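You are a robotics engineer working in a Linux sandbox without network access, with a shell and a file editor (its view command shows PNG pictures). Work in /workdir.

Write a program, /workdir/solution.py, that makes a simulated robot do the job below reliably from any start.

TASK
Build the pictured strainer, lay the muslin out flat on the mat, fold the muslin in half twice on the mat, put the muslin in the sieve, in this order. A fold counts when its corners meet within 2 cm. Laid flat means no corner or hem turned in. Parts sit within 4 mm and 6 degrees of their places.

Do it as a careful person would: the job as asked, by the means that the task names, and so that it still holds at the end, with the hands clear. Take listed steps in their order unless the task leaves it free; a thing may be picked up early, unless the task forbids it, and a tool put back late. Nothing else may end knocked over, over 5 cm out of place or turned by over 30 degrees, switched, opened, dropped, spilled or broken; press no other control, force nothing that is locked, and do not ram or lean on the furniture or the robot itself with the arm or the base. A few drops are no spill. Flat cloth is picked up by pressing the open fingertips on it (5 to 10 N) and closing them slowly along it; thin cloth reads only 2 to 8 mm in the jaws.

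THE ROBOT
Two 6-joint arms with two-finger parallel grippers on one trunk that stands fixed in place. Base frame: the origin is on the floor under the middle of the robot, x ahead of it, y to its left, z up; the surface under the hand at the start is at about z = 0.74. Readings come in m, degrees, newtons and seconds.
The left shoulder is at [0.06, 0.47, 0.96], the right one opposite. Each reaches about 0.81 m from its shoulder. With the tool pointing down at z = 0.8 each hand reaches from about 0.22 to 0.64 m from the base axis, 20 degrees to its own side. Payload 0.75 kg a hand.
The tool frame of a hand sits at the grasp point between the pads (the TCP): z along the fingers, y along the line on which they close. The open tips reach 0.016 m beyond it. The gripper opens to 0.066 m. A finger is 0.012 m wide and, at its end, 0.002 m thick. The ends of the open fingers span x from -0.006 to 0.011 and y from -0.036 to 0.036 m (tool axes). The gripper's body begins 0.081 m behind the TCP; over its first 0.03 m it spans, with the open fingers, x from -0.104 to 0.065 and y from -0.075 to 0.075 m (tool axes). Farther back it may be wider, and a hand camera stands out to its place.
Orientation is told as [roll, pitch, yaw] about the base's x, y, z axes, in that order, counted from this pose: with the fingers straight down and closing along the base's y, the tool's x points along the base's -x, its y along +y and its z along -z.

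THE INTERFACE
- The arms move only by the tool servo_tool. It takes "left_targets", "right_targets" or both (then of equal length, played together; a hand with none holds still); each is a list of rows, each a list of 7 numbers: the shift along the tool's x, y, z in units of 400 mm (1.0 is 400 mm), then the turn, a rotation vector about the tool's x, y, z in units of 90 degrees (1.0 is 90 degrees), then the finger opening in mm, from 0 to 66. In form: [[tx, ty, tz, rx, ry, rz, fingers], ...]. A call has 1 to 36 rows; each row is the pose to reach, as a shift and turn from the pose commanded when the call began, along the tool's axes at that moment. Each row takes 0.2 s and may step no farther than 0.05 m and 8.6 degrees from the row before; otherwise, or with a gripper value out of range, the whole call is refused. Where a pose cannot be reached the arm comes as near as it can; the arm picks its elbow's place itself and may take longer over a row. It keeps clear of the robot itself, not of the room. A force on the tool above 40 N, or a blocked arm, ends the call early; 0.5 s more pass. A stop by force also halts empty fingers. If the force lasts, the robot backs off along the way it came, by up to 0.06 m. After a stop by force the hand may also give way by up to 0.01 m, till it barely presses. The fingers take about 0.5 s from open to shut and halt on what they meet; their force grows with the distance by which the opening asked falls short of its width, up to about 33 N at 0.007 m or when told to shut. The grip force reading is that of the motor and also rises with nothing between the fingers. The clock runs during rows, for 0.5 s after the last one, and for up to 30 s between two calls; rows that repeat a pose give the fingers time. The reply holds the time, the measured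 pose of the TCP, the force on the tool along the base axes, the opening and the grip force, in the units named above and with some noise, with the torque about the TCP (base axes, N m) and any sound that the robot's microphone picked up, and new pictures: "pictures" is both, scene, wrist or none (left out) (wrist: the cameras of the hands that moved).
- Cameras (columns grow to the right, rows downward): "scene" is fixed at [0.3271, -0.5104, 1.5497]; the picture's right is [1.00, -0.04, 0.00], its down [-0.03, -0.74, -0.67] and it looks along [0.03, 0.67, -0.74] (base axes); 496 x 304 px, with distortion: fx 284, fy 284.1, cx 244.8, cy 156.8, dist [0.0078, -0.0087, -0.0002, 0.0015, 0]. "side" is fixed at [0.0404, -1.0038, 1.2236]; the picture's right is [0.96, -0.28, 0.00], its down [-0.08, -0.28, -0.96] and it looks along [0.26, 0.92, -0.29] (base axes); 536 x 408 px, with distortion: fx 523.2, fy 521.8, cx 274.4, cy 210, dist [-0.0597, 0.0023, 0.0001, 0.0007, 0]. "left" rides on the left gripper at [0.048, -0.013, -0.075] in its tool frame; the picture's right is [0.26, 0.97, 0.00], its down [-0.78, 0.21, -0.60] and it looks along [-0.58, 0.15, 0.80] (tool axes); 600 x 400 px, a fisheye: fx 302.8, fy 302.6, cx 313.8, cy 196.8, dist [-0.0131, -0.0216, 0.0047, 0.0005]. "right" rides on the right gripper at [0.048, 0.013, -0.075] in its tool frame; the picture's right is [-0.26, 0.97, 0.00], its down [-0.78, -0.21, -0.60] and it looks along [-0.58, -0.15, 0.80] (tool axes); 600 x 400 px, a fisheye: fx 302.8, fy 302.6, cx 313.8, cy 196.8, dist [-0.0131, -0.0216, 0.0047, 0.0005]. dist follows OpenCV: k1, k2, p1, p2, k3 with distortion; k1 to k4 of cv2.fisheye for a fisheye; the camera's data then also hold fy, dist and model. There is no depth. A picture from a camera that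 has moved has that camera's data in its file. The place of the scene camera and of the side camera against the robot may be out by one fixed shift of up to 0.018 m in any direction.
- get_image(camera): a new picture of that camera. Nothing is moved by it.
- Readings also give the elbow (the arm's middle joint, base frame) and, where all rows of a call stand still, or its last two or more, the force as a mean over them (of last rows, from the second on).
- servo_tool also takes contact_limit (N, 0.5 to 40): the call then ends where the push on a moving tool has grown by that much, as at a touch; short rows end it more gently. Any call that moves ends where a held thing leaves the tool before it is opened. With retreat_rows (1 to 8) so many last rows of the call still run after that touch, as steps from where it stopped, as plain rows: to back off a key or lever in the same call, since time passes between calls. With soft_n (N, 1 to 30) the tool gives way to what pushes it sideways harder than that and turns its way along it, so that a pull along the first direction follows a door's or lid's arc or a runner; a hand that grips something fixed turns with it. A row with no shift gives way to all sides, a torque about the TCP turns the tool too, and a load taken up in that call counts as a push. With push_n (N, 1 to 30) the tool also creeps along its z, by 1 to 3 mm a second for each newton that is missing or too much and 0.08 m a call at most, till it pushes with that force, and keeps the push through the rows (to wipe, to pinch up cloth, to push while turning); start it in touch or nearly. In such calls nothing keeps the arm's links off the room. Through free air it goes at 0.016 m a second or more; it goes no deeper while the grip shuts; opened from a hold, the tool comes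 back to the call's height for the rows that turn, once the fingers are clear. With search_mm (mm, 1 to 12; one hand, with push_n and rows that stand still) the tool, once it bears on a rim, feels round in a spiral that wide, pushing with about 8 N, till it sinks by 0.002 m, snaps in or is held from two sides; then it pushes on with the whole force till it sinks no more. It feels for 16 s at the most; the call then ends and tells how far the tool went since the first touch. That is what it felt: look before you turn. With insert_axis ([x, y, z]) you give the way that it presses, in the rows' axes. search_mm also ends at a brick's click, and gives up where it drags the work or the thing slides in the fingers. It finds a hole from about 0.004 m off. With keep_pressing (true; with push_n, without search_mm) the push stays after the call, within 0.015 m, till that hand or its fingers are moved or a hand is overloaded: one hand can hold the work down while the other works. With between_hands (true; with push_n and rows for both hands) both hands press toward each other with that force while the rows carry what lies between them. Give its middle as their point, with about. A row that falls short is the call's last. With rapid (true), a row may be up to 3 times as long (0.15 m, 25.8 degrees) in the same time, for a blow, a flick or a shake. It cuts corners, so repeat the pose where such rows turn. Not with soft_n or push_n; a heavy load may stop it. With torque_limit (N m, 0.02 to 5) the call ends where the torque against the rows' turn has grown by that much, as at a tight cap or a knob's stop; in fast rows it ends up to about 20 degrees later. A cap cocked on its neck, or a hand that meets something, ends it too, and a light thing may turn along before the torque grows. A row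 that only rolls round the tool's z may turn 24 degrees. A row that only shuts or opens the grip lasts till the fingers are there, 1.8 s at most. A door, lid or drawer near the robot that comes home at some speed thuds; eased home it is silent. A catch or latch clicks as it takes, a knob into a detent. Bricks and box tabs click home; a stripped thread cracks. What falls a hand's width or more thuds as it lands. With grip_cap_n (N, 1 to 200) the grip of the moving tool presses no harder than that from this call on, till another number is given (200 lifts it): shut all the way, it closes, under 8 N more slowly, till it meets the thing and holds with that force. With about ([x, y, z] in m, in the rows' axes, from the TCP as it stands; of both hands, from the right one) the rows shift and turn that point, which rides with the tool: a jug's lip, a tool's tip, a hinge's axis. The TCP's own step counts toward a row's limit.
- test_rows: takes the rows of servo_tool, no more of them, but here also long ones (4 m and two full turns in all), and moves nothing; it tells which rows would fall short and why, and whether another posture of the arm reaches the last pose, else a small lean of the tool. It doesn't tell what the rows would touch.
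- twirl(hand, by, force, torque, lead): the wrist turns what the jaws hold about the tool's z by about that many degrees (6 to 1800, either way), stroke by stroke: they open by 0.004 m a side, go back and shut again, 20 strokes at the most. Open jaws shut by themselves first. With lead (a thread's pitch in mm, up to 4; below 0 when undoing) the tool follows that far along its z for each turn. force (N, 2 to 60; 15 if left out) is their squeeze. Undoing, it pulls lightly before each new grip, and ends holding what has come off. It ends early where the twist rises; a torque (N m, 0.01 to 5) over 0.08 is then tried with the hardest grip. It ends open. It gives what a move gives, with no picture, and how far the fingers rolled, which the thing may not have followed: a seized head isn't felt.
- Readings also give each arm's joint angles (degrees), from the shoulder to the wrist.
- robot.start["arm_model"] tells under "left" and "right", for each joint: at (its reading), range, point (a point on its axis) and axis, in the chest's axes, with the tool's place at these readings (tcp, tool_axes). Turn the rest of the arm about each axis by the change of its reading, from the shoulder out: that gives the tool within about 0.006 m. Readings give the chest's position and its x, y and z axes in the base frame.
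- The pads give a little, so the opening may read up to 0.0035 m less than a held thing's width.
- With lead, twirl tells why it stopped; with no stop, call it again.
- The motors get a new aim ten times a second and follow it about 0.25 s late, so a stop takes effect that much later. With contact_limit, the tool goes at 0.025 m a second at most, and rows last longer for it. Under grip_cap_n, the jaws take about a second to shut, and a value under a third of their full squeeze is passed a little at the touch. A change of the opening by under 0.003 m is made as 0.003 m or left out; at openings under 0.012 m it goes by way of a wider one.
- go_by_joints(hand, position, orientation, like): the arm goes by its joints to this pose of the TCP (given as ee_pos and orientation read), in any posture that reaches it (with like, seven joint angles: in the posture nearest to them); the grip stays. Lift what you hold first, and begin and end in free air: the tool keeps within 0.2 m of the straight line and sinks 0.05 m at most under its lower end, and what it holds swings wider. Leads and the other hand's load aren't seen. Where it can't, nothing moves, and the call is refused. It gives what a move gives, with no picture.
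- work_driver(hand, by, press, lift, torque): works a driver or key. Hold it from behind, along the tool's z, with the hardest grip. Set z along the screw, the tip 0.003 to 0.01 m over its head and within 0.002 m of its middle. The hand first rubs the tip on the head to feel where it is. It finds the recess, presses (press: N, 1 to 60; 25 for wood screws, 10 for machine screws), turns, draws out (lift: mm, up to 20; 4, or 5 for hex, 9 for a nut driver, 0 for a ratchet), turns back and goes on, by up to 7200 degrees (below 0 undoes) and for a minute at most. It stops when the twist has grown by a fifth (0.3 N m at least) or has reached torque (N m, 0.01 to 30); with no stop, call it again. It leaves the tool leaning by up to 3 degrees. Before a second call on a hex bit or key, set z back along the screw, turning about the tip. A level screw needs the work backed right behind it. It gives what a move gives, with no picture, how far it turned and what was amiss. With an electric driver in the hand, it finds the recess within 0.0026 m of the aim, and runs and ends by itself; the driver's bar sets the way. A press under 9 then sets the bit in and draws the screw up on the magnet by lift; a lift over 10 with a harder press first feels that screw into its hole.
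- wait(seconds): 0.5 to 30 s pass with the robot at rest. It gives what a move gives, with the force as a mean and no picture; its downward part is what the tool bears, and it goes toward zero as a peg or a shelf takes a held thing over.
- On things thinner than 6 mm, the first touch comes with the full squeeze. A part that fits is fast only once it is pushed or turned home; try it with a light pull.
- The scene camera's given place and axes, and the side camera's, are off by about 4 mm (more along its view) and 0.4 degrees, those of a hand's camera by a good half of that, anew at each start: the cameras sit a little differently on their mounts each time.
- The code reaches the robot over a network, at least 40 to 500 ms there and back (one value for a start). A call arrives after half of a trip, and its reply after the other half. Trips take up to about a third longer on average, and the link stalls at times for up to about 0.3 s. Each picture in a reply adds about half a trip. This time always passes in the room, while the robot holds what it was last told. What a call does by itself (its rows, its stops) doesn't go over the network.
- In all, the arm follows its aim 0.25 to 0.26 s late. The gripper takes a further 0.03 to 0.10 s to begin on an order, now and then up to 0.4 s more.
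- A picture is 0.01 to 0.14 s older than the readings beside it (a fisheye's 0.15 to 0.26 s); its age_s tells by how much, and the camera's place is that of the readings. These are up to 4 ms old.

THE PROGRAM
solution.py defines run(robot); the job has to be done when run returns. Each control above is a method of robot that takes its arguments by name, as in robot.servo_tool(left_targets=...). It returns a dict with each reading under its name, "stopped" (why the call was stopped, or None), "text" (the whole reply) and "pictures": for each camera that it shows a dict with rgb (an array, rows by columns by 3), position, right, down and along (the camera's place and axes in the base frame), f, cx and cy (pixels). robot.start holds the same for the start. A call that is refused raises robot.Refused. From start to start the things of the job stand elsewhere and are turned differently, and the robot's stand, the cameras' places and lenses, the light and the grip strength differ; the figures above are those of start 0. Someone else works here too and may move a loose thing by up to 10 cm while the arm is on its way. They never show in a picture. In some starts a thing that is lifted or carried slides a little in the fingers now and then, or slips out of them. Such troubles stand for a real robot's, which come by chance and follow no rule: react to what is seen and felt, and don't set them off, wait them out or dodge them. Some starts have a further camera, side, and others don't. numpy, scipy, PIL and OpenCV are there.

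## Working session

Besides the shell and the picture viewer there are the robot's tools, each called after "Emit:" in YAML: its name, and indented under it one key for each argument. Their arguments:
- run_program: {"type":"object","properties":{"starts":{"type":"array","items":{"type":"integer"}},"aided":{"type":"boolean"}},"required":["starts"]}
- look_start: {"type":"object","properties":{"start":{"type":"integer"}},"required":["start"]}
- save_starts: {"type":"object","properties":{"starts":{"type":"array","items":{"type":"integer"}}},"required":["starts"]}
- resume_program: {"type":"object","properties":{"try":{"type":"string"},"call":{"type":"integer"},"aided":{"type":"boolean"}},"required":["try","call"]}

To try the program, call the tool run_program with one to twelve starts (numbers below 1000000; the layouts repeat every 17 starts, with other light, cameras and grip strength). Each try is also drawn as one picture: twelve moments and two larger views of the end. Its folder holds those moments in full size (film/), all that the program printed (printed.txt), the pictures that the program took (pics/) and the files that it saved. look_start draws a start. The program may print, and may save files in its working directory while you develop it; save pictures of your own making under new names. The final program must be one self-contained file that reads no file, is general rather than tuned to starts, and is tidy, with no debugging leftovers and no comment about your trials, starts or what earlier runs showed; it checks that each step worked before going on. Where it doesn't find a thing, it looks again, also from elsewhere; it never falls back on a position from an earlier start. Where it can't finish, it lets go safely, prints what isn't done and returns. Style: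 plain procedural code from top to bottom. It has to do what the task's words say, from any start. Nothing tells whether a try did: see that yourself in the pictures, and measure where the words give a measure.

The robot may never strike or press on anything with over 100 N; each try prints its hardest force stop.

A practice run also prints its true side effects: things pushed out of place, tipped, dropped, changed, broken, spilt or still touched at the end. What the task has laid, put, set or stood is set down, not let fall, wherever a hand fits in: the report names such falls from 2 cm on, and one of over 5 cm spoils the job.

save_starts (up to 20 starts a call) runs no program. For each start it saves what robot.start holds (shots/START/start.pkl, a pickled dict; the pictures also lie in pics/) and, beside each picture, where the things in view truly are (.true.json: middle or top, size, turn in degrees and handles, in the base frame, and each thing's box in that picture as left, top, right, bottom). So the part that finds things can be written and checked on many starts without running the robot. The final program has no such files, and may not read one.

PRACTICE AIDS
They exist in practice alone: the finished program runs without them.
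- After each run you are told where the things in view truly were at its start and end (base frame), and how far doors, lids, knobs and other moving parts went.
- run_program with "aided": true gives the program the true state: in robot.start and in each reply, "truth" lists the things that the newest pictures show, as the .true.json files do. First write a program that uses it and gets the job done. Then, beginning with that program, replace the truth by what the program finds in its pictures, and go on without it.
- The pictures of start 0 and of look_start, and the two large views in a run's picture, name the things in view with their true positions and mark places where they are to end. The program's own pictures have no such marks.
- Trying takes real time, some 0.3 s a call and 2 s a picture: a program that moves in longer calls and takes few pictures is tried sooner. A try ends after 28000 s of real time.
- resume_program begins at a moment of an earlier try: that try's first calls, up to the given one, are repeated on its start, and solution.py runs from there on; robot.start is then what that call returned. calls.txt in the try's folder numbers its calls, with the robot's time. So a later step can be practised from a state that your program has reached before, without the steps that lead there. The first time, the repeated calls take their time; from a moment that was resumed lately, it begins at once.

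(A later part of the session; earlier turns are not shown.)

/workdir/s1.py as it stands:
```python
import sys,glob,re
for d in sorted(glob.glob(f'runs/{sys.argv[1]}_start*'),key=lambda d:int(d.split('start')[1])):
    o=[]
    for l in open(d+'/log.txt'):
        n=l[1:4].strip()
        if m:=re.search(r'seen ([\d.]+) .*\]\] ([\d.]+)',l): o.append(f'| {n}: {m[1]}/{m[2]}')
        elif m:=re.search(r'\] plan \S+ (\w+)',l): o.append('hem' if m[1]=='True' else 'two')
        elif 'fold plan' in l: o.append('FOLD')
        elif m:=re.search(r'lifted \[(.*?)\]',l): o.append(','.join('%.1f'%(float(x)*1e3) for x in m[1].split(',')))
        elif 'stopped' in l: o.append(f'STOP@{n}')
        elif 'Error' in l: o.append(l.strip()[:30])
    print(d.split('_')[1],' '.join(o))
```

Emit:
run_program:
  starts: [0,1,2,3,4,5,6,7,8,9,10,11]
  aided: true

```text
start 0: the program ran to its end; ended at 338 s after 109 calls; force stops 0; side effects: none; picture: runs/023_start0/film.png
truly, at the start (base frame, m): strainer base middle [0.333, 0.348, 0.748], turned -89.0 degrees; drip dish middle [0.591, 0.543, 0.76], turned -85.0 degrees; catch can middle [0.506, 0.571, 0.774], turned -85.0 degrees; strainer post middle [0.512, 0.687, 0.81], turned -85.0 degrees; strainer post middle [0.516, 0.642, 0.81], turned -85.0 degrees; strainer post middle [0.571, 0.692, 0.81], turned -85.0 degrees; strainer post middle [0.575, 0.647, 0.81], turned -85.0 degrees; tin hopper middle [0.332, 0.662, 0.784], turned -89.0 degrees; sieve middle [0.544, 0.368, 0.757], turned -97.0 degrees; muslin middle [0.555, -0.253, 0.754], its own corners [[0.544, -0.183, 0.741], [0.49, -0.228, 0.741], [0.584, -0.291, 0.767], [0.629, -0.221, 0.741]], 22% lying open; mat top [0.409, 0.009, 0.744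], turned -74.0 degrees; sieve top [0.544, 0.368, 0.744], turned -97.0 degrees; mat middle [0.409, 0.009, 0.742], turned -74.0 degrees; hopper board middle [0.332, 0.662, 0.772], turned -89.0 degrees; leg board middle [0.549, 0.605, 0.75], turned -85.0 degrees
truly, at the end (base frame, m): strainer base middle [0.333, 0.348, 0.748], turned -89.0 degrees; drip dish middle [0.591, 0.543, 0.76], turned -85.0 degrees; catch can middle [0.506, 0.571, 0.774], turned -85.0 degrees; strainer post middle [0.512, 0.687, 0.81], turned -85.0 degrees; strainer post middle [0.516, 0.642, 0.81], turned -85.0 degrees; strainer post middle [0.571, 0.692, 0.81], turned -85.0 degrees; strainer post middle [0.575, 0.647, 0.81], turned -85.0 degrees; tin hopper middle [0.332, 0.662, 0.784], turned -89.0 degrees; sieve middle [0.544, 0.368, 0.757], turned -97.0 degrees; muslin middle [0.556, 0.322, 0.762], its own corners [[0.586, 0.217, 0.741], [0.503, 0.269, 0.751], [0.503, 0.406, 0.747], [0.511, 0.255, 0.783]], 33% lying open; mat top [0.411, 0.006, 0.744], turned -73.0 degrees; sieve top [0.544, 0.368, 0.744], turned -97.0 degrees; leg board middle [0.549, 0.605, 0.75], turned -85.0 degrees; leaflet middle [0.854, 0.254, 0.873], turned -83.0 degrees; hopper board middle [0.332, 0.662, 0.772], turned -89.0 degrees; mat middle [0.411, 0.006, 0.742], turned -73.0 degrees
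wall 1164 cpu 7 8 337.6]   cloth end [[0.586, 0.217, 0.741], [0.503, 0.269, 0.751], [0.503, 0.406, 0.747], [0.511, 0.255, 0.783]] 0.33 0.789 [0.098 0.137 0.155 0.094]

start 1: the program ran to its end; ended at 388 s after 129 calls; force stops 0; side effects: none; picture: runs/023_start1/film.png
truly, at the start (base frame, m): strainer base middle [0.338, 0.353, 0.748], turned -87.0 degrees; drip dish middle [0.583, 0.548, 0.76], turned -91.0 degrees; catch can middle [0.502, 0.585, 0.774], turned -91.0 degrees; strainer post middle [0.521, 0.7, 0.81], turned -91.0 degrees; strainer post middle [0.52, 0.655, 0.81], turned -91.0 degrees; strainer post middle [0.581, 0.699, 0.81], turned -91.0 degrees; strainer post middle [0.58, 0.654, 0.81], turned -91.0 degrees; tin hopper middle [0.335, 0.661, 0.784], turned -85.0 degrees; sieve middle [0.57, 0.355, 0.757], turned -97.0 degrees; muslin middle [0.555, -0.253, 0.754], its own corners [[0.544, -0.183, 0.741], [0.49, -0.228, 0.741], [0.584, -0.291, 0.767], [0.629, -0.221, 0.741]], 22% lying open; mat top [0.404, 0.049, 0.744], turned -87.0 degrees; sieve top [0.57, 0.355, 0.744], turned -97.0 degrees; mat middle [0.404, 0.049, 0.742], turned -87.0 degrees; hopper board middle [0.335, 0.661, 0.772], turned -85.0 degrees; leg board middle [0.549, 0.614, 0.75], turned -91.0 degrees
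truly, at the end (base frame, m): strainer base middle [0.338, 0.353, 0.748], turned -87.0 degrees; drip dish middle [0.583, 0.548, 0.76], turned -91.0 degrees; catch can middle [0.502, 0.585, 0.774], turned -91.0 degrees; strainer post middle [0.521, 0.7, 0.81], turned -91.0 degrees; strainer post middle [0.52, 0.655, 0.81], turned -91.0 degrees; strainer post middle [0.581, 0.699, 0.81], turned -91.0 degrees; strainer post middle [0.58, 0.654, 0.81], turned -91.0 degrees; tin hopper middle [0.335, 0.661, 0.784], turned -85.0 degrees; sieve middle [0.57, 0.355, 0.757], turned -97.0 degrees; muslin middle [0.57, 0.339, 0.76], its own corners [[0.511, 0.315, 0.745], [0.537, 0.437, 0.766], [0.541, 0.248, 0.771], [0.588, 0.246, 0.751]], 31% lying open; mat top [0.405, 0.047, 0.744], turned -87.0 degrees; sieve top [0.57, 0.355, 0.744], turned -97.0 degrees; leg board middle [0.549, 0.614, 0.75], turned -91.0 degrees; leaflet middle [0.882, 0.262, 0.873], turned -82.0 degrees; hopper board middle [0.335, 0.661, 0.772], turned -85.0 degrees; mat middle [0.405, 0.047, 0.742], turned -87.0 degrees
wall 1468 cpu 8 8 387.8]   cloth end [[0.511, 0.315, 0.745], [0.537, 0.437, 0.766], [0.541, 0.248, 0.771], [0.588, 0.246, 0.751]] 0.31 0.787 [0.126 0.189 0.051 0.104]

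start 2: the program ran to its end; ended at 343 s after 117 calls; force stops 0; side effects: none; picture: runs/023_start2/film.png
truly, at the start (base frame, m): strainer base middle [0.298, 0.404, 0.748], turned -93.0 degrees; drip dish middle [0.596, 0.55, 0.76], turned -85.0 degrees; catch can middle [0.511, 0.578, 0.774], turned -85.0 degrees; strainer post middle [0.517, 0.694, 0.81], turned -85.0 degrees; strainer post middle [0.521, 0.649, 0.81], turned -85.0 degrees; strainer post middle [0.577, 0.699, 0.81], turned -85.0 degrees; strainer post middle [0.581, 0.654, 0.81], turned -85.0 degrees; tin hopper middle [0.342, 0.697, 0.784], turned -93.0 degrees; sieve middle [0.535, 0.376, 0.757], turned -98.0 degrees; muslin middle [0.555, -0.253, 0.754], its own corners [[0.544, -0.183, 0.741], [0.49, -0.228, 0.741], [0.584, -0.291, 0.767], [0.629, -0.221, 0.741]], 22% lying open; mat top [0.41, 0.046, 0.744], turned -109.0 degrees; sieve top [0.535, 0.376, 0.744], turned -98.0 degrees; mat middle [0.41, 0.046, 0.742], turned -109.0 degrees; hopper board middle [0.342, 0.697, 0.772], turned -93.0 degrees; yellow t-shirt middle [0.542, 0.881, 0.773], its own corners (two of the hem, then the upper outer ends) [[0.557, 0.925, 0.741], [0.562, 0.87, 0.741], [0.561, 0.782, 0.741], [0.491, 0.926, 0.741]], the middle of its top edge [0.54, 0.851, 0.797], 19% lying open
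truly, at the end (base frame, m): strainer base middle [0.298, 0.404, 0.748], turned -93.0 degrees; drip dish middle [0.596, 0.55, 0.76], turned -85.0 degrees; catch can middle [0.511, 0.578, 0.774], turned -85.0 degrees; strainer post middle [0.517, 0.694, 0.81], turned -85.0 degrees; strainer post middle [0.521, 0.649, 0.81], turned -85.0 degrees; strainer post middle [0.577, 0.699, 0.81], turned -85.0 degrees; strainer post middle [0.581, 0.654, 0.81], turned -85.0 degrees; tin hopper middle [0.342, 0.697, 0.784], turned -93.0 degrees; sieve middle [0.535, 0.376, 0.757], turned -98.0 degrees; muslin middle [0.397, 0.075, 0.748], its own corners [[0.357, 0.19, 0.745], [0.258, -0.012, 0.759], [0.486, -0.068, 0.755], [0.518, 0.155, 0.761]], 87% lying open; mat top [0.411, 0.046, 0.744], turned -109.0 degrees; sieve top [0.535, 0.376, 0.744], turned -98.0 degrees; mat middle [0.411, 0.046, 0.742], turned -109.0 degrees
wall 1289 cpu 9 [117 343.1] quad 0.0132 [0.2525 0.2312 0.2192 0.2248] gaps [ 6. 13. 15. 31.]

start 3: the program ran to its end; ended at 454 s after 157 calls; force stops 0; side effects: none; picture: runs/023_start3/film.png
truly, at the start (base frame, m): strainer base middle [0.322, 0.379, 0.748], turned -101.0 degrees; drip dish middle [0.576, 0.545, 0.76], turned -90.0 degrees; catch can middle [0.494, 0.58, 0.774], turned -90.0 degrees; strainer post middle [0.51, 0.695, 0.81], turned -90.0 degrees; strainer post middle [0.51, 0.65, 0.81], turned -90.0 degrees; strainer post middle [0.57, 0.695, 0.81], turned -90.0 degrees; strainer post middle [0.57, 0.65, 0.81], turned -90.0 degrees; tin hopper middle [0.322, 0.697, 0.784], turned -91.0 degrees; sieve middle [0.553, 0.385, 0.757], turned -94.0 degrees; muslin middle [0.555, -0.253, 0.754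], its own corners [[0.544, -0.183, 0.741], [0.49, -0.228, 0.741], [0.584, -0.291, 0.767], [0.629, -0.221, 0.741]], 22% lying open; mat top [0.428, 0.028, 0.744], turned -97.0 degrees; sieve top [0.553, 0.385, 0.744], turned -94.0 degrees; mat middle [0.428, 0.028, 0.742], turned -97.0 degrees; hopper board middle [0.322, 0.697, 0.772], turned -91.0 degrees; leg board middle [0.54, 0.61, 0.75], turned -90.0 degrees
truly, at the end (base frame, m): strainer base middle [0.322, 0.379, 0.748], turned -101.0 degrees; drip dish middle [0.576, 0.545, 0.76], turned -90.0 degrees; catch can middle [0.494, 0.58, 0.774], turned -90.0 degrees; strainer post middle [0.51, 0.695, 0.81], turned -90.0 degrees; strainer post middle [0.51, 0.65, 0.81], turned -90.0 degrees; strainer post middle [0.57, 0.695, 0.81], turned -90.0 degrees; strainer post middle [0.57, 0.65, 0.81], turned -90.0 degrees; tin hopper middle [0.322, 0.697, 0.784], turned -91.0 degrees; sieve middle [0.553, 0.385, 0.757], turned -94.0 degrees; muslin middle [0.553, 0.35, 0.763], its own corners [[0.496, 0.337, 0.754], [0.518, 0.341, 0.762], [0.528, 0.273, 0.741], [0.59, 0.267, 0.748]], 27% lying open; mat top [0.428, 0.028, 0.744], turned -97.0 degrees; sieve top [0.553, 0.385, 0.744], turned -94.0 degrees; leg board middle [0.54, 0.61, 0.75], turned -90.0 degrees; leaflet middle [0.827, 0.335, 0.873], turned -111.0 degrees; hopper board middle [0.322, 0.697, 0.772], turned -91.0 degrees; mat middle [0.428, 0.028, 0.742], turned -97.0 degrees
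wall 1791 cpu 12 56 454.0]   cloth end [[0.496, 0.337, 0.754], [0.518, 0.341, 0.762], [0.528, 0.273, 0.741], [0.59, 0.267, 0.748]] 0.27 0.797 [0.024 0.072 0.063 0.117]

start 4: the program ran to its end; ended at 301 s after 100 calls; force stops 0; side effects: none; picture: runs/023_start4/film.png
truly, at the start (base frame, m): strainer base middle [0.309, 0.37, 0.748], turned -89.0 degrees; drip dish middle [0.579, 0.554, 0.76], turned -90.0 degrees; catch can middle [0.497, 0.589, 0.774], turned -90.0 degrees; strainer post middle [0.513, 0.704, 0.81], turned -90.0 degrees; strainer post middle [0.513, 0.659, 0.81], turned -90.0 degrees; strainer post middle [0.573, 0.704, 0.81], turned -90.0 degrees; strainer post middle [0.573, 0.659, 0.81], turned -90.0 degrees; tin hopper middle [0.344, 0.689, 0.784], turned -92.0 degrees; sieve middle [0.535, 0.37, 0.757], turned -85.0 degrees; muslin middle [0.555, -0.253, 0.754], its own corners [[0.544, -0.183, 0.741], [0.49, -0.228, 0.741], [0.584, -0.291, 0.767], [0.629, -0.221, 0.741]], 22% lying open; mat top [0.417, 0.051, 0.744], turned -101.0 degrees; sieve top [0.535, 0.37, 0.744], turned -85.0 degrees; mat middle [0.417, 0.051, 0.742], turned -101.0 degrees; leg board middle [0.543, 0.619, 0.75], turned -90.0 degrees; hopper board middle [0.344, 0.689, 0.772], turned -92.0 degrees
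truly, at the end (base frame, m): strainer base middle [0.309, 0.37, 0.748], turned -89.0 degrees; drip dish middle [0.579, 0.554, 0.76], turned -90.0 degrees; catch can middle [0.497, 0.589, 0.774], turned -90.0 degrees; strainer post middle [0.513, 0.704, 0.81], turned -90.0 degrees; strainer post middle [0.513, 0.659, 0.81], turned -90.0 degrees; strainer post middle [0.573, 0.704, 0.81], turned -90.0 degrees; strainer post middle [0.573, 0.659, 0.81], turned -90.0 degrees; tin hopper middle [0.344, 0.689, 0.784], turned -92.0 degrees; sieve middle [0.535, 0.37, 0.757], turned -85.0 degrees; muslin middle [0.53, 0.39, 0.752], its own corners [[0.469, 0.341, 0.748], [0.504, 0.345, 0.751], [0.46, 0.352, 0.757], [0.478, 0.356, 0.745]], 22% lying open; mat top [0.417, 0.051, 0.744], turned -101.0 degrees; sieve top [0.535, 0.37, 0.744], turned -85.0 degrees; leg board middle [0.543, 0.619, 0.75], turned -90.0 degrees; leaflet middle [0.882, 0.347, 0.873], turned -92.0 degrees; hopper board middle [0.344, 0.689, 0.772], turned -92.0 degrees; mat middle [0.417, 0.051, 0.742], turned -101.0 degrees
truly, parts that move: gift box right back ear turns from 90 (shut) to 0 (open) degrees: 0 at the start, 0 to 0 on the way, 0 at the end
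wall 1172 cpu 7 99 301.2]   cloth end [[0.469, 0.341, 0.748], [0.504, 0.345, 0.751], [0.46, 0.352, 0.757], [0.478, 0.356, 0.745]] 0.22 0.787 [0.035 0.045 0.022 0.018]

start 5: the program ran to its end; ended at 276 s after 85 calls; force stops 0; side effects: none; picture: runs/023_start5/film.png
truly, at the start (base frame, m): strainer base middle [0.332, 0.385, 0.748], turned -89.0 degrees; drip dish middle [0.584, 0.542, 0.76], turned -94.0 degrees; catch can middle [0.504, 0.583, 0.774], turned -94.0 degrees; strainer post middle [0.528, 0.697, 0.81], turned -94.0 degrees; strainer post middle [0.525, 0.652, 0.81], turned -94.0 degrees; strainer post middle [0.588, 0.692, 0.81], turned -94.0 degrees; strainer post middle [0.585, 0.647, 0.81], turned -94.0 degrees; tin hopper middle [0.314, 0.655, 0.784], turned -90.0 degrees; sieve middle [0.532, 0.363, 0.757], turned -87.0 degrees; muslin middle [0.555, -0.253, 0.754], its own corners [[0.544, -0.183, 0.741], [0.49, -0.228, 0.741], [0.584, -0.291, 0.767], [0.629, -0.221, 0.741]], 22% lying open; mat top [0.396, 0.011, 0.744], turned -77.0 degrees; sieve top [0.532, 0.363, 0.744], turned -87.0 degrees; mat middle [0.396, 0.011, 0.742], turned -77.0 degrees; hopper board middle [0.314, 0.655, 0.772], turned -90.0 degrees; yellow t-shirt middle [0.542, 0.881, 0.773], its own corners (two of the hem, then the upper outer ends) [[0.557, 0.925, 0.741], [0.562, 0.87, 0.741], [0.561, 0.782, 0.741], [0.491, 0.926, 0.741]], the middle of its top edge [0.54, 0.851, 0.797], 19% lying open
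truly, at the end (base frame, m): strainer base middle [0.332, 0.385, 0.748], turned -89.0 degrees; drip dish middle [0.584, 0.542, 0.76], turned -94.0 degrees; catch can middle [0.504, 0.583, 0.774], turned -94.0 degrees; strainer post middle [0.528, 0.697, 0.81], turned -94.0 degrees; strainer post middle [0.525, 0.652, 0.81], turned -94.0 degrees; strainer post middle [0.588, 0.692, 0.81], turned -94.0 degrees; strainer post middle [0.585, 0.647, 0.81], turned -94.0 degrees; tin hopper middle [0.314, 0.655, 0.784], turned -90.0 degrees; sieve middle [0.532, 0.363, 0.757], turned -87.0 degrees; muslin middle [0.527, 0.345, 0.751], its own corners [[0.468, 0.407, 0.746], [0.471, 0.393, 0.747], [0.466, 0.394, 0.745], [0.474, 0.391, 0.749]], 24% lying open; mat top [0.396, 0.011, 0.744], turned -77.0 degrees; sieve top [0.532, 0.363, 0.744], turned -87.0 degrees; leg board middle [0.552, 0.61, 0.75], turned -94.0 degrees; leaflet middle [0.87, 0.305, 0.873], turned -78.0 degrees; mat middle [0.396, 0.011, 0.742], turned -77.0 degrees; hopper board middle [0.314, 0.655, 0.772], turned -90.0 degrees
wall 1057 cpu 6 4 275.9]   cloth end [[0.468, 0.407, 0.746], [0.471, 0.393, 0.747], [0.466, 0.394, 0.745], [0.474, 0.391, 0.749]] 0.24 0.777 [0.014 0.005 0.009 0.017]

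start 6: the program ran to its end; ended at 396 s after 119 calls; force stops 0; side effects: none; picture: runs/023_start6/film.png
truly, at the start (base frame, m): strainer base middle [0.317, 0.357, 0.748], turned -92.0 degrees; drip dish middle [0.571, 0.547, 0.76], turned -94.0 degrees; catch can middle [0.492, 0.589, 0.774], turned -94.0 degrees; strainer post middle [0.517, 0.702, 0.81], turned -94.0 degrees; strainer post middle [0.513, 0.657, 0.81], turned -94.0 degrees; strainer post middle [0.577, 0.697, 0.81], turned -94.0 degrees; strainer post middle [0.573, 0.653, 0.81], turned -94.0 degrees; tin hopper middle [0.335, 0.638, 0.784], turned -90.0 degrees; sieve middle [0.534, 0.366, 0.757], turned -75.0 degrees; muslin middle [0.555, -0.253, 0.754], its own corners [[0.544, -0.183, 0.741], [0.49, -0.228, 0.741], [0.584, -0.291, 0.767], [0.629, -0.221, 0.741]], 22% lying open; mat top [0.397, 0.057, 0.744], turned -89.0 degrees; sieve top [0.534, 0.366, 0.744], turned -75.0 degrees; mat middle [0.397, 0.057, 0.742], turned -89.0 degrees; hopper board middle [0.335, 0.638, 0.772], turned -90.0 degrees; leg board middle [0.54, 0.615, 0.75], turned -94.0 degrees
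truly, at the end (base frame, m): strainer base middle [0.317, 0.357, 0.748], turned -92.0 degrees; drip dish middle [0.571, 0.547, 0.76], turned -94.0 degrees; catch can middle [0.492, 0.589, 0.774], turned -94.0 degrees; strainer post middle [0.517, 0.702, 0.81], turned -94.0 degrees; strainer post middle [0.513, 0.657, 0.81], turned -94.0 degrees; strainer post middle [0.577, 0.697, 0.81], turned -94.0 degrees; strainer post middle [0.573, 0.653, 0.81], turned -94.0 degrees; tin hopper middle [0.335, 0.638, 0.784], turned -90.0 degrees; sieve middle [0.534, 0.366, 0.757], turned -75.0 degrees; muslin middle [0.549, 0.324, 0.763], its own corners [[0.623, 0.233, 0.744], [0.544, 0.237, 0.76], [0.441, 0.423, 0.759], [0.538, 0.266, 0.78]], 32% lying open; mat top [0.397, 0.057, 0.744], turned -89.0 degrees; sieve top [0.534, 0.366, 0.744], turned -75.0 degrees; leg board middle [0.54, 0.615, 0.75], turned -94.0 degrees; hopper board middle [0.335, 0.638, 0.772], turned -90.0 degrees; leaflet middle [0.886, 0.316, 0.873], turned -93.0 degrees; mat middle [0.397, 0.057, 0.742], turned -89.0 degrees
wall 1513 cpu 10 118 395.2]   cloth end [[0.623, 0.233, 0.744], [0.544, 0.237, 0.76], [0.441, 0.423, 0.759], [0.538, 0.266, 0.78]] 0.32 0.792 [0.081 0.213 0.186 0.098]

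start 7: the program ran to its end; ended at 409 s after 142 calls; force stops 0; side effects: none; picture: runs/023_start7/film.png
truly, at the start (base frame, m): strainer base middle [0.304, 0.397, 0.748], turned -94.0 degrees; drip dish middle [0.576, 0.545, 0.76], turned -90.0 degrees; catch can middle [0.494, 0.58, 0.774], turned -90.0 degrees; strainer post middle [0.51, 0.695, 0.81], turned -90.0 degrees; strainer post middle [0.51, 0.65, 0.81], turned -90.0 degrees; strainer post middle [0.57, 0.695, 0.81], turned -90.0 degrees; strainer post middle [0.57, 0.65, 0.81], turned -90.0 degrees; tin hopper middle [0.308, 0.692, 0.784], turned -86.0 degrees; sieve middle [0.514, 0.369, 0.757], turned -96.0 degrees; muslin middle [0.555, -0.253, 0.754], its own corners [[0.544, -0.183, 0.741], [0.49, -0.228, 0.741], [0.584, -0.291, 0.767], [0.629, -0.221, 0.741]], 22% lying open; mat top [0.42, 0.081, 0.744], turned -88.0 degrees; sieve top [0.514, 0.369, 0.744], turned -96.0 degrees; mat middle [0.42, 0.081, 0.742], turned -88.0 degrees; hopper board middle [0.308, 0.692, 0.772], turned -86.0 degrees; leg board middle [0.54, 0.61, 0.75], turned -90.0 degrees
truly, at the end (base frame, m): strainer base middle [0.304, 0.397, 0.748], turned -94.0 degrees; drip dish middle [0.576, 0.545, 0.76], turned -90.0 degrees; catch can middle [0.494, 0.58, 0.774], turned -90.0 degrees; strainer post middle [0.51, 0.695, 0.81], turned -90.0 degrees; strainer post middle [0.51, 0.65, 0.81], turned -90.0 degrees; strainer post middle [0.57, 0.695, 0.81], turned -90.0 degrees; strainer post middle [0.57, 0.65, 0.81], turned -90.0 degrees; tin hopper middle [0.308, 0.692, 0.784], turned -86.0 degrees; sieve middle [0.514, 0.369, 0.757], turned -96.0 degrees; muslin middle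 [0.517, 0.353, 0.752], its own corners [[0.454, 0.41, 0.745], [0.483, 0.391, 0.745], [0.489, 0.409, 0.769], [0.462, 0.417, 0.753]], 26% lying open; mat top [0.42, 0.081, 0.744], turned -88.0 degrees; sieve top [0.514, 0.369, 0.744], turned -96.0 degrees; mat middle [0.42, 0.081, 0.742], turned -88.0 degrees; leaflet middle [0.837, 0.277, 0.873], turned -92.0 degrees; leg board middle [0.54, 0.61, 0.75], turned -90.0 degrees; hopper board middle [0.308, 0.692, 0.772], turned -86.0 degrees
wall 1522 cpu 9 141 408.8]   cloth end [[0.454, 0.41, 0.745], [0.483, 0.391, 0.745], [0.489, 0.409, 0.769], [0.462, 0.417, 0.753]] 0.26 0.77 [0.035 0.031 0.032 0.013]

start 8: the program ran to its end; ended at 394 s after 126 calls; force stops 0; side effects: none; picture: runs/023_start8/film.png
truly, at the start (base frame, m): strainer base middle [0.311, 0.392, 0.748], turned -99.0 degrees; drip dish middle [0.596, 0.557, 0.76], turned -85.0 degrees; catch can middle [0.511, 0.585, 0.774], turned -85.0 degrees; strainer post middle [0.518, 0.701, 0.81], turned -85.0 degrees; strainer post middle [0.522, 0.656, 0.81], turned -85.0 degrees; strainer post middle [0.578, 0.706, 0.81], turned -85.0 degrees; strainer post middle [0.582, 0.661, 0.81], turned -85.0 degrees; tin hopper middle [0.318, 0.679, 0.784], turned -96.0 degrees; sieve middle [0.545, 0.365, 0.757], turned -104.0 degrees; muslin middle [0.555, -0.253, 0.754], its own corners [[0.544, -0.183, 0.741], [0.49, -0.228, 0.741], [0.584, -0.291, 0.767], [0.629, -0.221, 0.741]], 22% lying open; mat top [0.381, 0.051, 0.744], turned -83.0 degrees; sieve top [0.545, 0.365, 0.744], turned -104.0 degrees; mat middle [0.381, 0.051, 0.742], turned -83.0 degrees; hopper board middle [0.318, 0.679, 0.772], turned -96.0 degrees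; yellow t-shirt middle [0.542, 0.881, 0.773], its own corners (two of the hem, then the upper outer ends) [[0.557, 0.925, 0.741], [0.562, 0.87, 0.741], [0.561, 0.782, 0.741], [0.491, 0.926, 0.741]], the middle of its top edge [0.54, 0.851, 0.797], 19% lying open
truly, at the end (base frame, m): strainer base middle [0.311, 0.392, 0.748], turned -99.0 degrees; drip dish middle [0.596, 0.557, 0.76], turned -85.0 degrees; catch can middle [0.511, 0.585, 0.774], turned -85.0 degrees; strainer post middle [0.518, 0.701, 0.81], turned -85.0 degrees; strainer post middle [0.522, 0.656, 0.81], turned -85.0 degrees; strainer post middle [0.578, 0.706, 0.81], turned -85.0 degrees; strainer post middle [0.582, 0.661, 0.81], turned -85.0 degrees; tin hopper middle [0.318, 0.679, 0.784], turned -96.0 degrees; sieve middle [0.545, 0.365, 0.757], turned -104.0 degrees; muslin middle [0.533, 0.327, 0.759], its own corners [[0.454, 0.278, 0.753], [0.569, 0.203, 0.741], [0.461, 0.318, 0.767], [0.502, 0.458, 0.752]], 39% lying open; mat top [0.382, 0.052, 0.744], turned -83.0 degrees; sieve top [0.545, 0.365, 0.744], turned -104.0 degrees; leg board middle [0.555, 0.619, 0.75], turned -85.0 degrees; leaflet middle [0.827, 0.248, 0.873], turned -78.0 degrees; hopper board middle [0.318, 0.679, 0.772], turned -96.0 degrees; mat middle [0.382, 0.052, 0.742], turned -83.0 degrees
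wall 1470 cpu 9 5 393.9]   cloth end [[0.454, 0.278, 0.753], [0.569, 0.203, 0.741], [0.461, 0.318, 0.767], [0.502, 0.458, 0.752]] 0.39 0.787 [0.138 0.16  0.147 0.186]

start 9: the program ran to its end; ended at 344 s after 114 calls; force stops 0; side effects: none; picture: runs/023_start9/film.png
truly, at the start (base frame, m): strainer base middle [0.334, 0.371, 0.748], turned -91.0 degrees; drip dish middle [0.575, 0.546, 0.76], turned -89.0 degrees; catch can middle [0.492, 0.58, 0.774], turned -89.0 degrees; strainer post middle [0.507, 0.695, 0.81], turned -89.0 degrees; strainer post middle [0.507, 0.65, 0.81], turned -89.0 degrees; strainer post middle [0.567, 0.696, 0.81], turned -89.0 degrees; strainer post middle [0.567, 0.651, 0.81], turned -89.0 degrees; tin hopper middle [0.324, 0.645, 0.784], turned -79.0 degrees; sieve middle [0.54, 0.351, 0.757], turned -93.0 degrees; muslin middle [0.555, -0.253, 0.754], its own corners [[0.544, -0.183, 0.741], [0.49, -0.228, 0.741], [0.584, -0.291, 0.767], [0.629, -0.221, 0.741]], 22% lying open; mat top [0.424, 0.059, 0.744], turned -97.0 degrees; sieve top [0.54, 0.351, 0.744], turned -93.0 degrees; mat middle [0.424, 0.059, 0.742], turned -97.0 degrees; hopper board middle [0.324, 0.645, 0.772], turned -79.0 degrees; yellow t-shirt middle [0.542, 0.881, 0.773], its own corners (two of the hem, then the upper outer ends) [[0.557, 0.925, 0.741], [0.562, 0.87, 0.741], [0.561, 0.782, 0.741], [0.491, 0.926, 0.741]], the middle of its top edge [0.54, 0.851, 0.797], 19% lying open
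truly, at the end (base frame, m): strainer base middle [0.334, 0.371, 0.748], turned -91.0 degrees; drip dish middle [0.575, 0.546, 0.76], turned -89.0 degrees; catch can middle [0.492, 0.58, 0.774], turned -89.0 degrees; strainer post middle [0.507, 0.695, 0.81], turned -89.0 degrees; strainer post middle [0.507, 0.65, 0.81], turned -89.0 degrees; strainer post middle [0.567, 0.696, 0.81], turned -89.0 degrees; strainer post middle [0.567, 0.651, 0.81], turned -89.0 degrees; tin hopper middle [0.324, 0.645, 0.784], turned -79.0 degrees; sieve middle [0.54, 0.351, 0.757], turned -93.0 degrees; muslin middle [0.537, 0.335, 0.748], its own corners [[0.487, 0.397, 0.747], [0.488, 0.4, 0.754], [0.48, 0.385, 0.755], [0.49, 0.368, 0.764]], 26% lying open; mat top [0.424, 0.058, 0.744], turned -97.0 degrees; sieve top [0.54, 0.351, 0.744], turned -93.0 degrees; leaflet middle [0.833, 0.327, 0.873], turned -94.0 degrees; mat middle [0.424, 0.058, 0.742], turned -97.0 degrees; leg board middle [0.538, 0.61, 0.75], turned -89.0 degrees; hopper board middle [0.324, 0.645, 0.772], turned -79.0 degrees
wall 1279 cpu 8 [113 343.5]   cloth end [[0.487, 0.397, 0.747], [0.488, 0.4, 0.754], [0.48, 0.385, 0.755], [0.49, 0.368, 0.764]] 0.26 0.764 [0.008 0.017 0.022 0.034]

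start 10: the program ran to its end; ended at 441 s after 143 calls; force stops 0; side effects: none; picture: runs/023_start10/film.png
truly, at the start (base frame, m): strainer base middle [0.316, 0.353, 0.748], turned -96.0 degrees; drip dish middle [0.576, 0.545, 0.76], turned -90.0 degrees; catch can middle [0.494, 0.58, 0.774], turned -90.0 degrees; strainer post middle [0.51, 0.695, 0.81], turned -90.0 degrees; strainer post middle [0.51, 0.65, 0.81], turned -90.0 degrees; strainer post middle [0.57, 0.695, 0.81], turned -90.0 degrees; strainer post middle [0.57, 0.65, 0.81], turned -90.0 degrees; tin hopper middle [0.343, 0.636, 0.784], turned -88.0 degrees; sieve middle [0.588, 0.359, 0.757], turned -87.0 degrees; muslin middle [0.555, -0.253, 0.754], its own corners [[0.544, -0.183, 0.741], [0.49, -0.228, 0.741], [0.584, -0.291, 0.767], [0.629, -0.221, 0.741]], 22% lying open; mat top [0.388, 0.019, 0.744], turned -101.0 degrees; sieve top [0.588, 0.359, 0.744], turned -87.0 degrees; mat middle [0.388, 0.019, 0.742], turned -101.0 degrees; hopper board middle [0.343, 0.636, 0.772], turned -88.0 degrees; leg board middle [0.54, 0.61, 0.75], turned -90.0 degrees
truly, at the end (base frame, m): strainer base middle [0.316, 0.353, 0.748], turned -96.0 degrees; drip dish middle [0.576, 0.545, 0.76], turned -90.0 degrees; catch can middle [0.494, 0.58, 0.774], turned -90.0 degrees; strainer post middle [0.51, 0.695, 0.81], turned -90.0 degrees; strainer post middle [0.51, 0.65, 0.81], turned -90.0 degrees; strainer post middle [0.57, 0.695, 0.81], turned -90.0 degrees; strainer post middle [0.57, 0.65, 0.81], turned -90.0 degrees; tin hopper middle [0.343, 0.636, 0.784], turned -88.0 degrees; sieve middle [0.588, 0.359, 0.757], turned -87.0 degrees; muslin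 middle [0.579, 0.322, 0.761], its own corners [[0.587, 0.265, 0.774], [0.55, 0.39, 0.751], [0.586, 0.244, 0.744], [0.567, 0.224, 0.741]], 27% lying open; mat top [0.387, 0.019, 0.744], turned -101.0 degrees; sieve top [0.588, 0.359, 0.744], turned -87.0 degrees; leg board middle [0.54, 0.61, 0.75], turned -90.0 degrees; leaflet middle [0.847, 0.277, 0.873], turned -105.0 degrees; hopper board middle [0.343, 0.636, 0.772], turned -88.0 degrees
wall 1532 cpu 11 142 440.5]   cloth end [[0.587, 0.265, 0.774], [0.55, 0.39, 0.751], [0.586, 0.244, 0.744], [0.567, 0.224, 0.741]] 0.27 0.788 [0.132 0.151 0.028 0.056]

start 11: the program ran to its end; ended at 335 s after 101 calls; force stops 0; side effects: none; picture: runs/023_start11/film.png
truly, at the start (base frame, m): strainer base middle [0.317, 0.344, 0.748], turned -87.0 degrees; drip dish middle [0.597, 0.551, 0.76], turned -85.0 degrees; catch can middle [0.512, 0.578, 0.774], turned -85.0 degrees; strainer post middle [0.517, 0.694, 0.81], turned -85.0 degrees; strainer post middle [0.521, 0.649, 0.81], turned -85.0 degrees; strainer post middle [0.577, 0.7, 0.81], turned -85.0 degrees; strainer post middle [0.581, 0.655, 0.81], turned -85.0 degrees; tin hopper middle [0.341, 0.636, 0.784], turned -94.0 degrees; sieve middle [0.539, 0.364, 0.757], turned -79.0 degrees; muslin middle [0.555, -0.253, 0.754], its own corners [[0.544, -0.183, 0.741], [0.49, -0.228, 0.741], [0.584, -0.291, 0.767], [0.629, -0.221, 0.741]], 22% lying open; mat top [0.423, 0.035, 0.744], turned -88.0 degrees; sieve top [0.539, 0.364, 0.744], turned -79.0 degrees; mat middle [0.423, 0.035, 0.742], turned -88.0 degrees; hopper board middle [0.341, 0.636, 0.772], turned -94.0 degrees; yellow t-shirt middle [0.542, 0.881, 0.773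], its own corners (two of the hem, then the upper outer ends) [[0.557, 0.925, 0.741], [0.561, 0.87, 0.741], [0.561, 0.782, 0.741], [0.49, 0.926, 0.741]], the middle of its top edge [0.54, 0.851, 0.797], 19% lying open
truly, at the end (base frame, m): strainer base middle [0.317, 0.344, 0.748], turned -87.0 degrees; drip dish middle [0.597, 0.551, 0.76], turned -85.0 degrees; catch can middle [0.512, 0.578, 0.774], turned -85.0 degrees; strainer post middle [0.517, 0.694, 0.81], turned -85.0 degrees; strainer post middle [0.521, 0.649, 0.81], turned -85.0 degrees; strainer post middle [0.577, 0.7, 0.81], turned -85.0 degrees; strainer post middle [0.581, 0.655, 0.81], turned -85.0 degrees; tin hopper middle [0.341, 0.636, 0.784], turned -94.0 degrees; sieve middle [0.539, 0.364, 0.757], turned -79.0 degrees; muslin middle [0.536, 0.337, 0.761], its own corners [[0.523, 0.249, 0.783], [0.588, 0.229, 0.762], [0.471, 0.298, 0.754], [0.494, 0.405, 0.745]], 34% lying open; mat top [0.423, 0.035, 0.744], turned -88.0 degrees; sieve top [0.539, 0.364, 0.744], turned -79.0 degrees; leg board middle [0.555, 0.612, 0.75], turned -85.0 degrees; hopper board middle [0.341, 0.636, 0.772], turned -94.0 degrees; leaflet middle [0.87, 0.289, 0.873], turned -95.0 degrees; mat middle [0.423, 0.035, 0.742], turned -88.0 degrees
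wall 1238 cpu 7 00 334.9]   cloth end [[0.523, 0.249, 0.783], [0.588, 0.229, 0.762], [0.471, 0.298, 0.754], [0.494, 0.405, 0.745]] 0.34 0.79 [0.071 0.136 0.11  0.163]
```

```bash
cd /workdir; python3 s1.py 023; for s in 0 1 3 4 5 6; do echo == $s; awk '/fold plan/{f=1} f' runs/023_start$s/log.txt | head -1; done
```

```text
start0 | 11: 0.20/0.22 1.5 | 23: 0.40/0.38 hem 1.8,1.3 | 38: 0.79/0.76 hem 2.2,1.5 | 52: 0.98/0.92 hem 0.8,2.1 1.5 | 70: 1.01/0.96 FOLD STOP@75 1.5,1.5 | 86: 0.52/0.5 FOLD 1.3 | 97: 0.35/0.35 1.5
start1 | 12: 0.20/0.22 2.0 | 24: 0.41/0.4 two 2.2,1.8 | 37: 1.00/0.93 hem 0.0,1.8 0.0 | 54: 1.00/0.93 hem 0.0,1.4 2.0 | 72: 1.01/0.94 hem 1.8,1.8 | 86: 1.05/0.99 FOLD 1.7,1.8 | 99: 0.51/0.49 FOLD 1.7 | 110: 0.30/0.31 STOP@116 0.0 2.1
start2 | 11: 0.21/0.22 2.0 | 23: 0.39/0.39 two 1.8,1.8 | 38: 0.66/0.63 hem STOP@42 2.0,1.6 | 53: 0.99/0.94 hem 1.8,1.8 | 69: 1.02/0.98 hem 1.7,1.6 | 86: 1.02/0.98 two 1.7,1.6 | 99: 0.59/0.56 hem 0.0,1.6 2.0 | 117: 0.92/0.87
start3 | 12: 0.21/0.22 2.0 | 24: 0.34/0.34 hem STOP@29 0.0,2.4 STOP@37 0.0 | 44: 0.33/0.33 two 1.5,2.0 | 58: 0.38/0.37 two 2.6,1.5 | 71: 0.83/0.76 hem 1.8,1.5 | 86: 0.98/0.91 hem 0.7,2.2 1.8 | 104: 0.97/0.91 hem 1.8,1.8 | 118: 1.05/0.98 FOLD STOP@123 1.5,1.5 | 134: 0.53/0.51 FOLD 1.8 | 145: 0.26/0.25 7.7
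start4 | 10: 0.21/0.22 1.9 | 22: 0.40/0.4 two 1.9,8.4 | 41: 0.48/0.48 hem 0.0,7.8 1.9 | 59: 0.98/0.93 FOLD 1.6,0.0 1.9 | 77: 0.50/0.49 FOLD 1.9 | 88: 0.25/0.26 2.2
start5 | 11: 0.21/0.22 1.9 | 23: 0.31/0.33 two 1.6,1.9 | 36: 0.50/0.48 hem 1.6,2.2 | 49: 1.05/0.99 FOLD 1.6,1.6 | 62: 0.52/0.5 FOLD 1.9 | 73: 0.26/0.27 2.6
start6 | 11: 0.21/0.22 2.2 | 23: 0.37/0.37 two 1.8,2.9 | 37: 0.67/0.63 two 1.8,2.2 | 51: 0.69/0.65 hem 0.7,2.2 1.4 | 68: 0.94/0.9 hem 1.4,1.4 | 83: 1.03/0.98 FOLD 2.2,2.2 | 96: 0.53/0.49 FOLD 1.8 | 107: 0.35/0.34 1.8
start7 | 11: 0.20/0.22 0.4 1.3 | 28: 0.34/0.35 two 1.7,1.5 | 44: 0.37/0.36 two 0.0,0.0 0.0,2.3 | 59: 0.39/0.37 hem 3.6,1.1 | 74: 0.37/0.37 hem 1.3,2.5 | 90: 0.99/0.92 hem 1.5,1.1 | 103: 1.04/0.97 FOLD STOP@108 1.9,1.7 | 119: 0.54/0.52 FOLD 2.7 | 130: 0.26/0.26 8.6
start8 | 11: 0.22/0.22 1.8 | 23: 0.31/0.31 hem 1.8,1.7 | 38: 0.53/0.52 hem 1.8,2.0 | 51: 0.96/0.91 hem 1.3,0.0 1.6 | 71: 1.03/0.97 hem 0.0,1.4 1.8 | 90: 1.04/0.98 FOLD 1.6,1.4 | 103: 0.53/0.5 FOLD 1.8 | 114: 0.35/0.35 1.8
start9 | 11: 0.21/0.22 1.6 | 23: 0.47/0.46 two 1.4,2.3 | 37: 0.57/0.55 hem 0.7,2.3 1.4 | 54: 0.99/0.95 hem 0.7,1.4 1.4 | 73: 1.05/0.99 FOLD 2.1,0.2 1.8 | 91: 0.51/0.49 FOLD 2.3 | 102: 0.26/0.25 2.3
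start10 | 11: 0.21/0.22 2.3 | 23: 0.33/0.35 hem 2.0,2.0 | 38: 0.40/0.39 two 2.0,2.0 | 51: 0.91/0.85 hem 2.3,2.0 | 64: 0.94/0.87 hem 0.0,1.6 0.8 | 79: 0.95/0.87 hem 2.0,1.6 | 93: 1.02/0.95 hem 1.6,1.2 | 107: 1.07/1.0 FOLD 1.6,1.6 | 120: 0.54/0.51 FOLD 1.6 | 131: 0.34/0.33 7.0
start11 | 11: 0.20/0.22 2.0 | 23: 0.38/0.37 hem 1.4,2.5 | 38: 0.65/0.63 hem 1.8,2.2 | 50: 1.01/0.95 hem 1.4,1.3 | 65: 1.06/1.0 FOLD 1.5,1.5 | 78: 0.53/0.5 FOLD 1.8 | 89: 0.35/0.35 2.4
== 0
[ 70 219.4] fold plan
== 1
[ 86 254.4] fold plan
== 3
[118 339.7] fold plan
== 4
[ 59 161.7] fold plan
== 5
[ 49 154.1] fold plan
== 6
[ 83 270.8] fold plan
```

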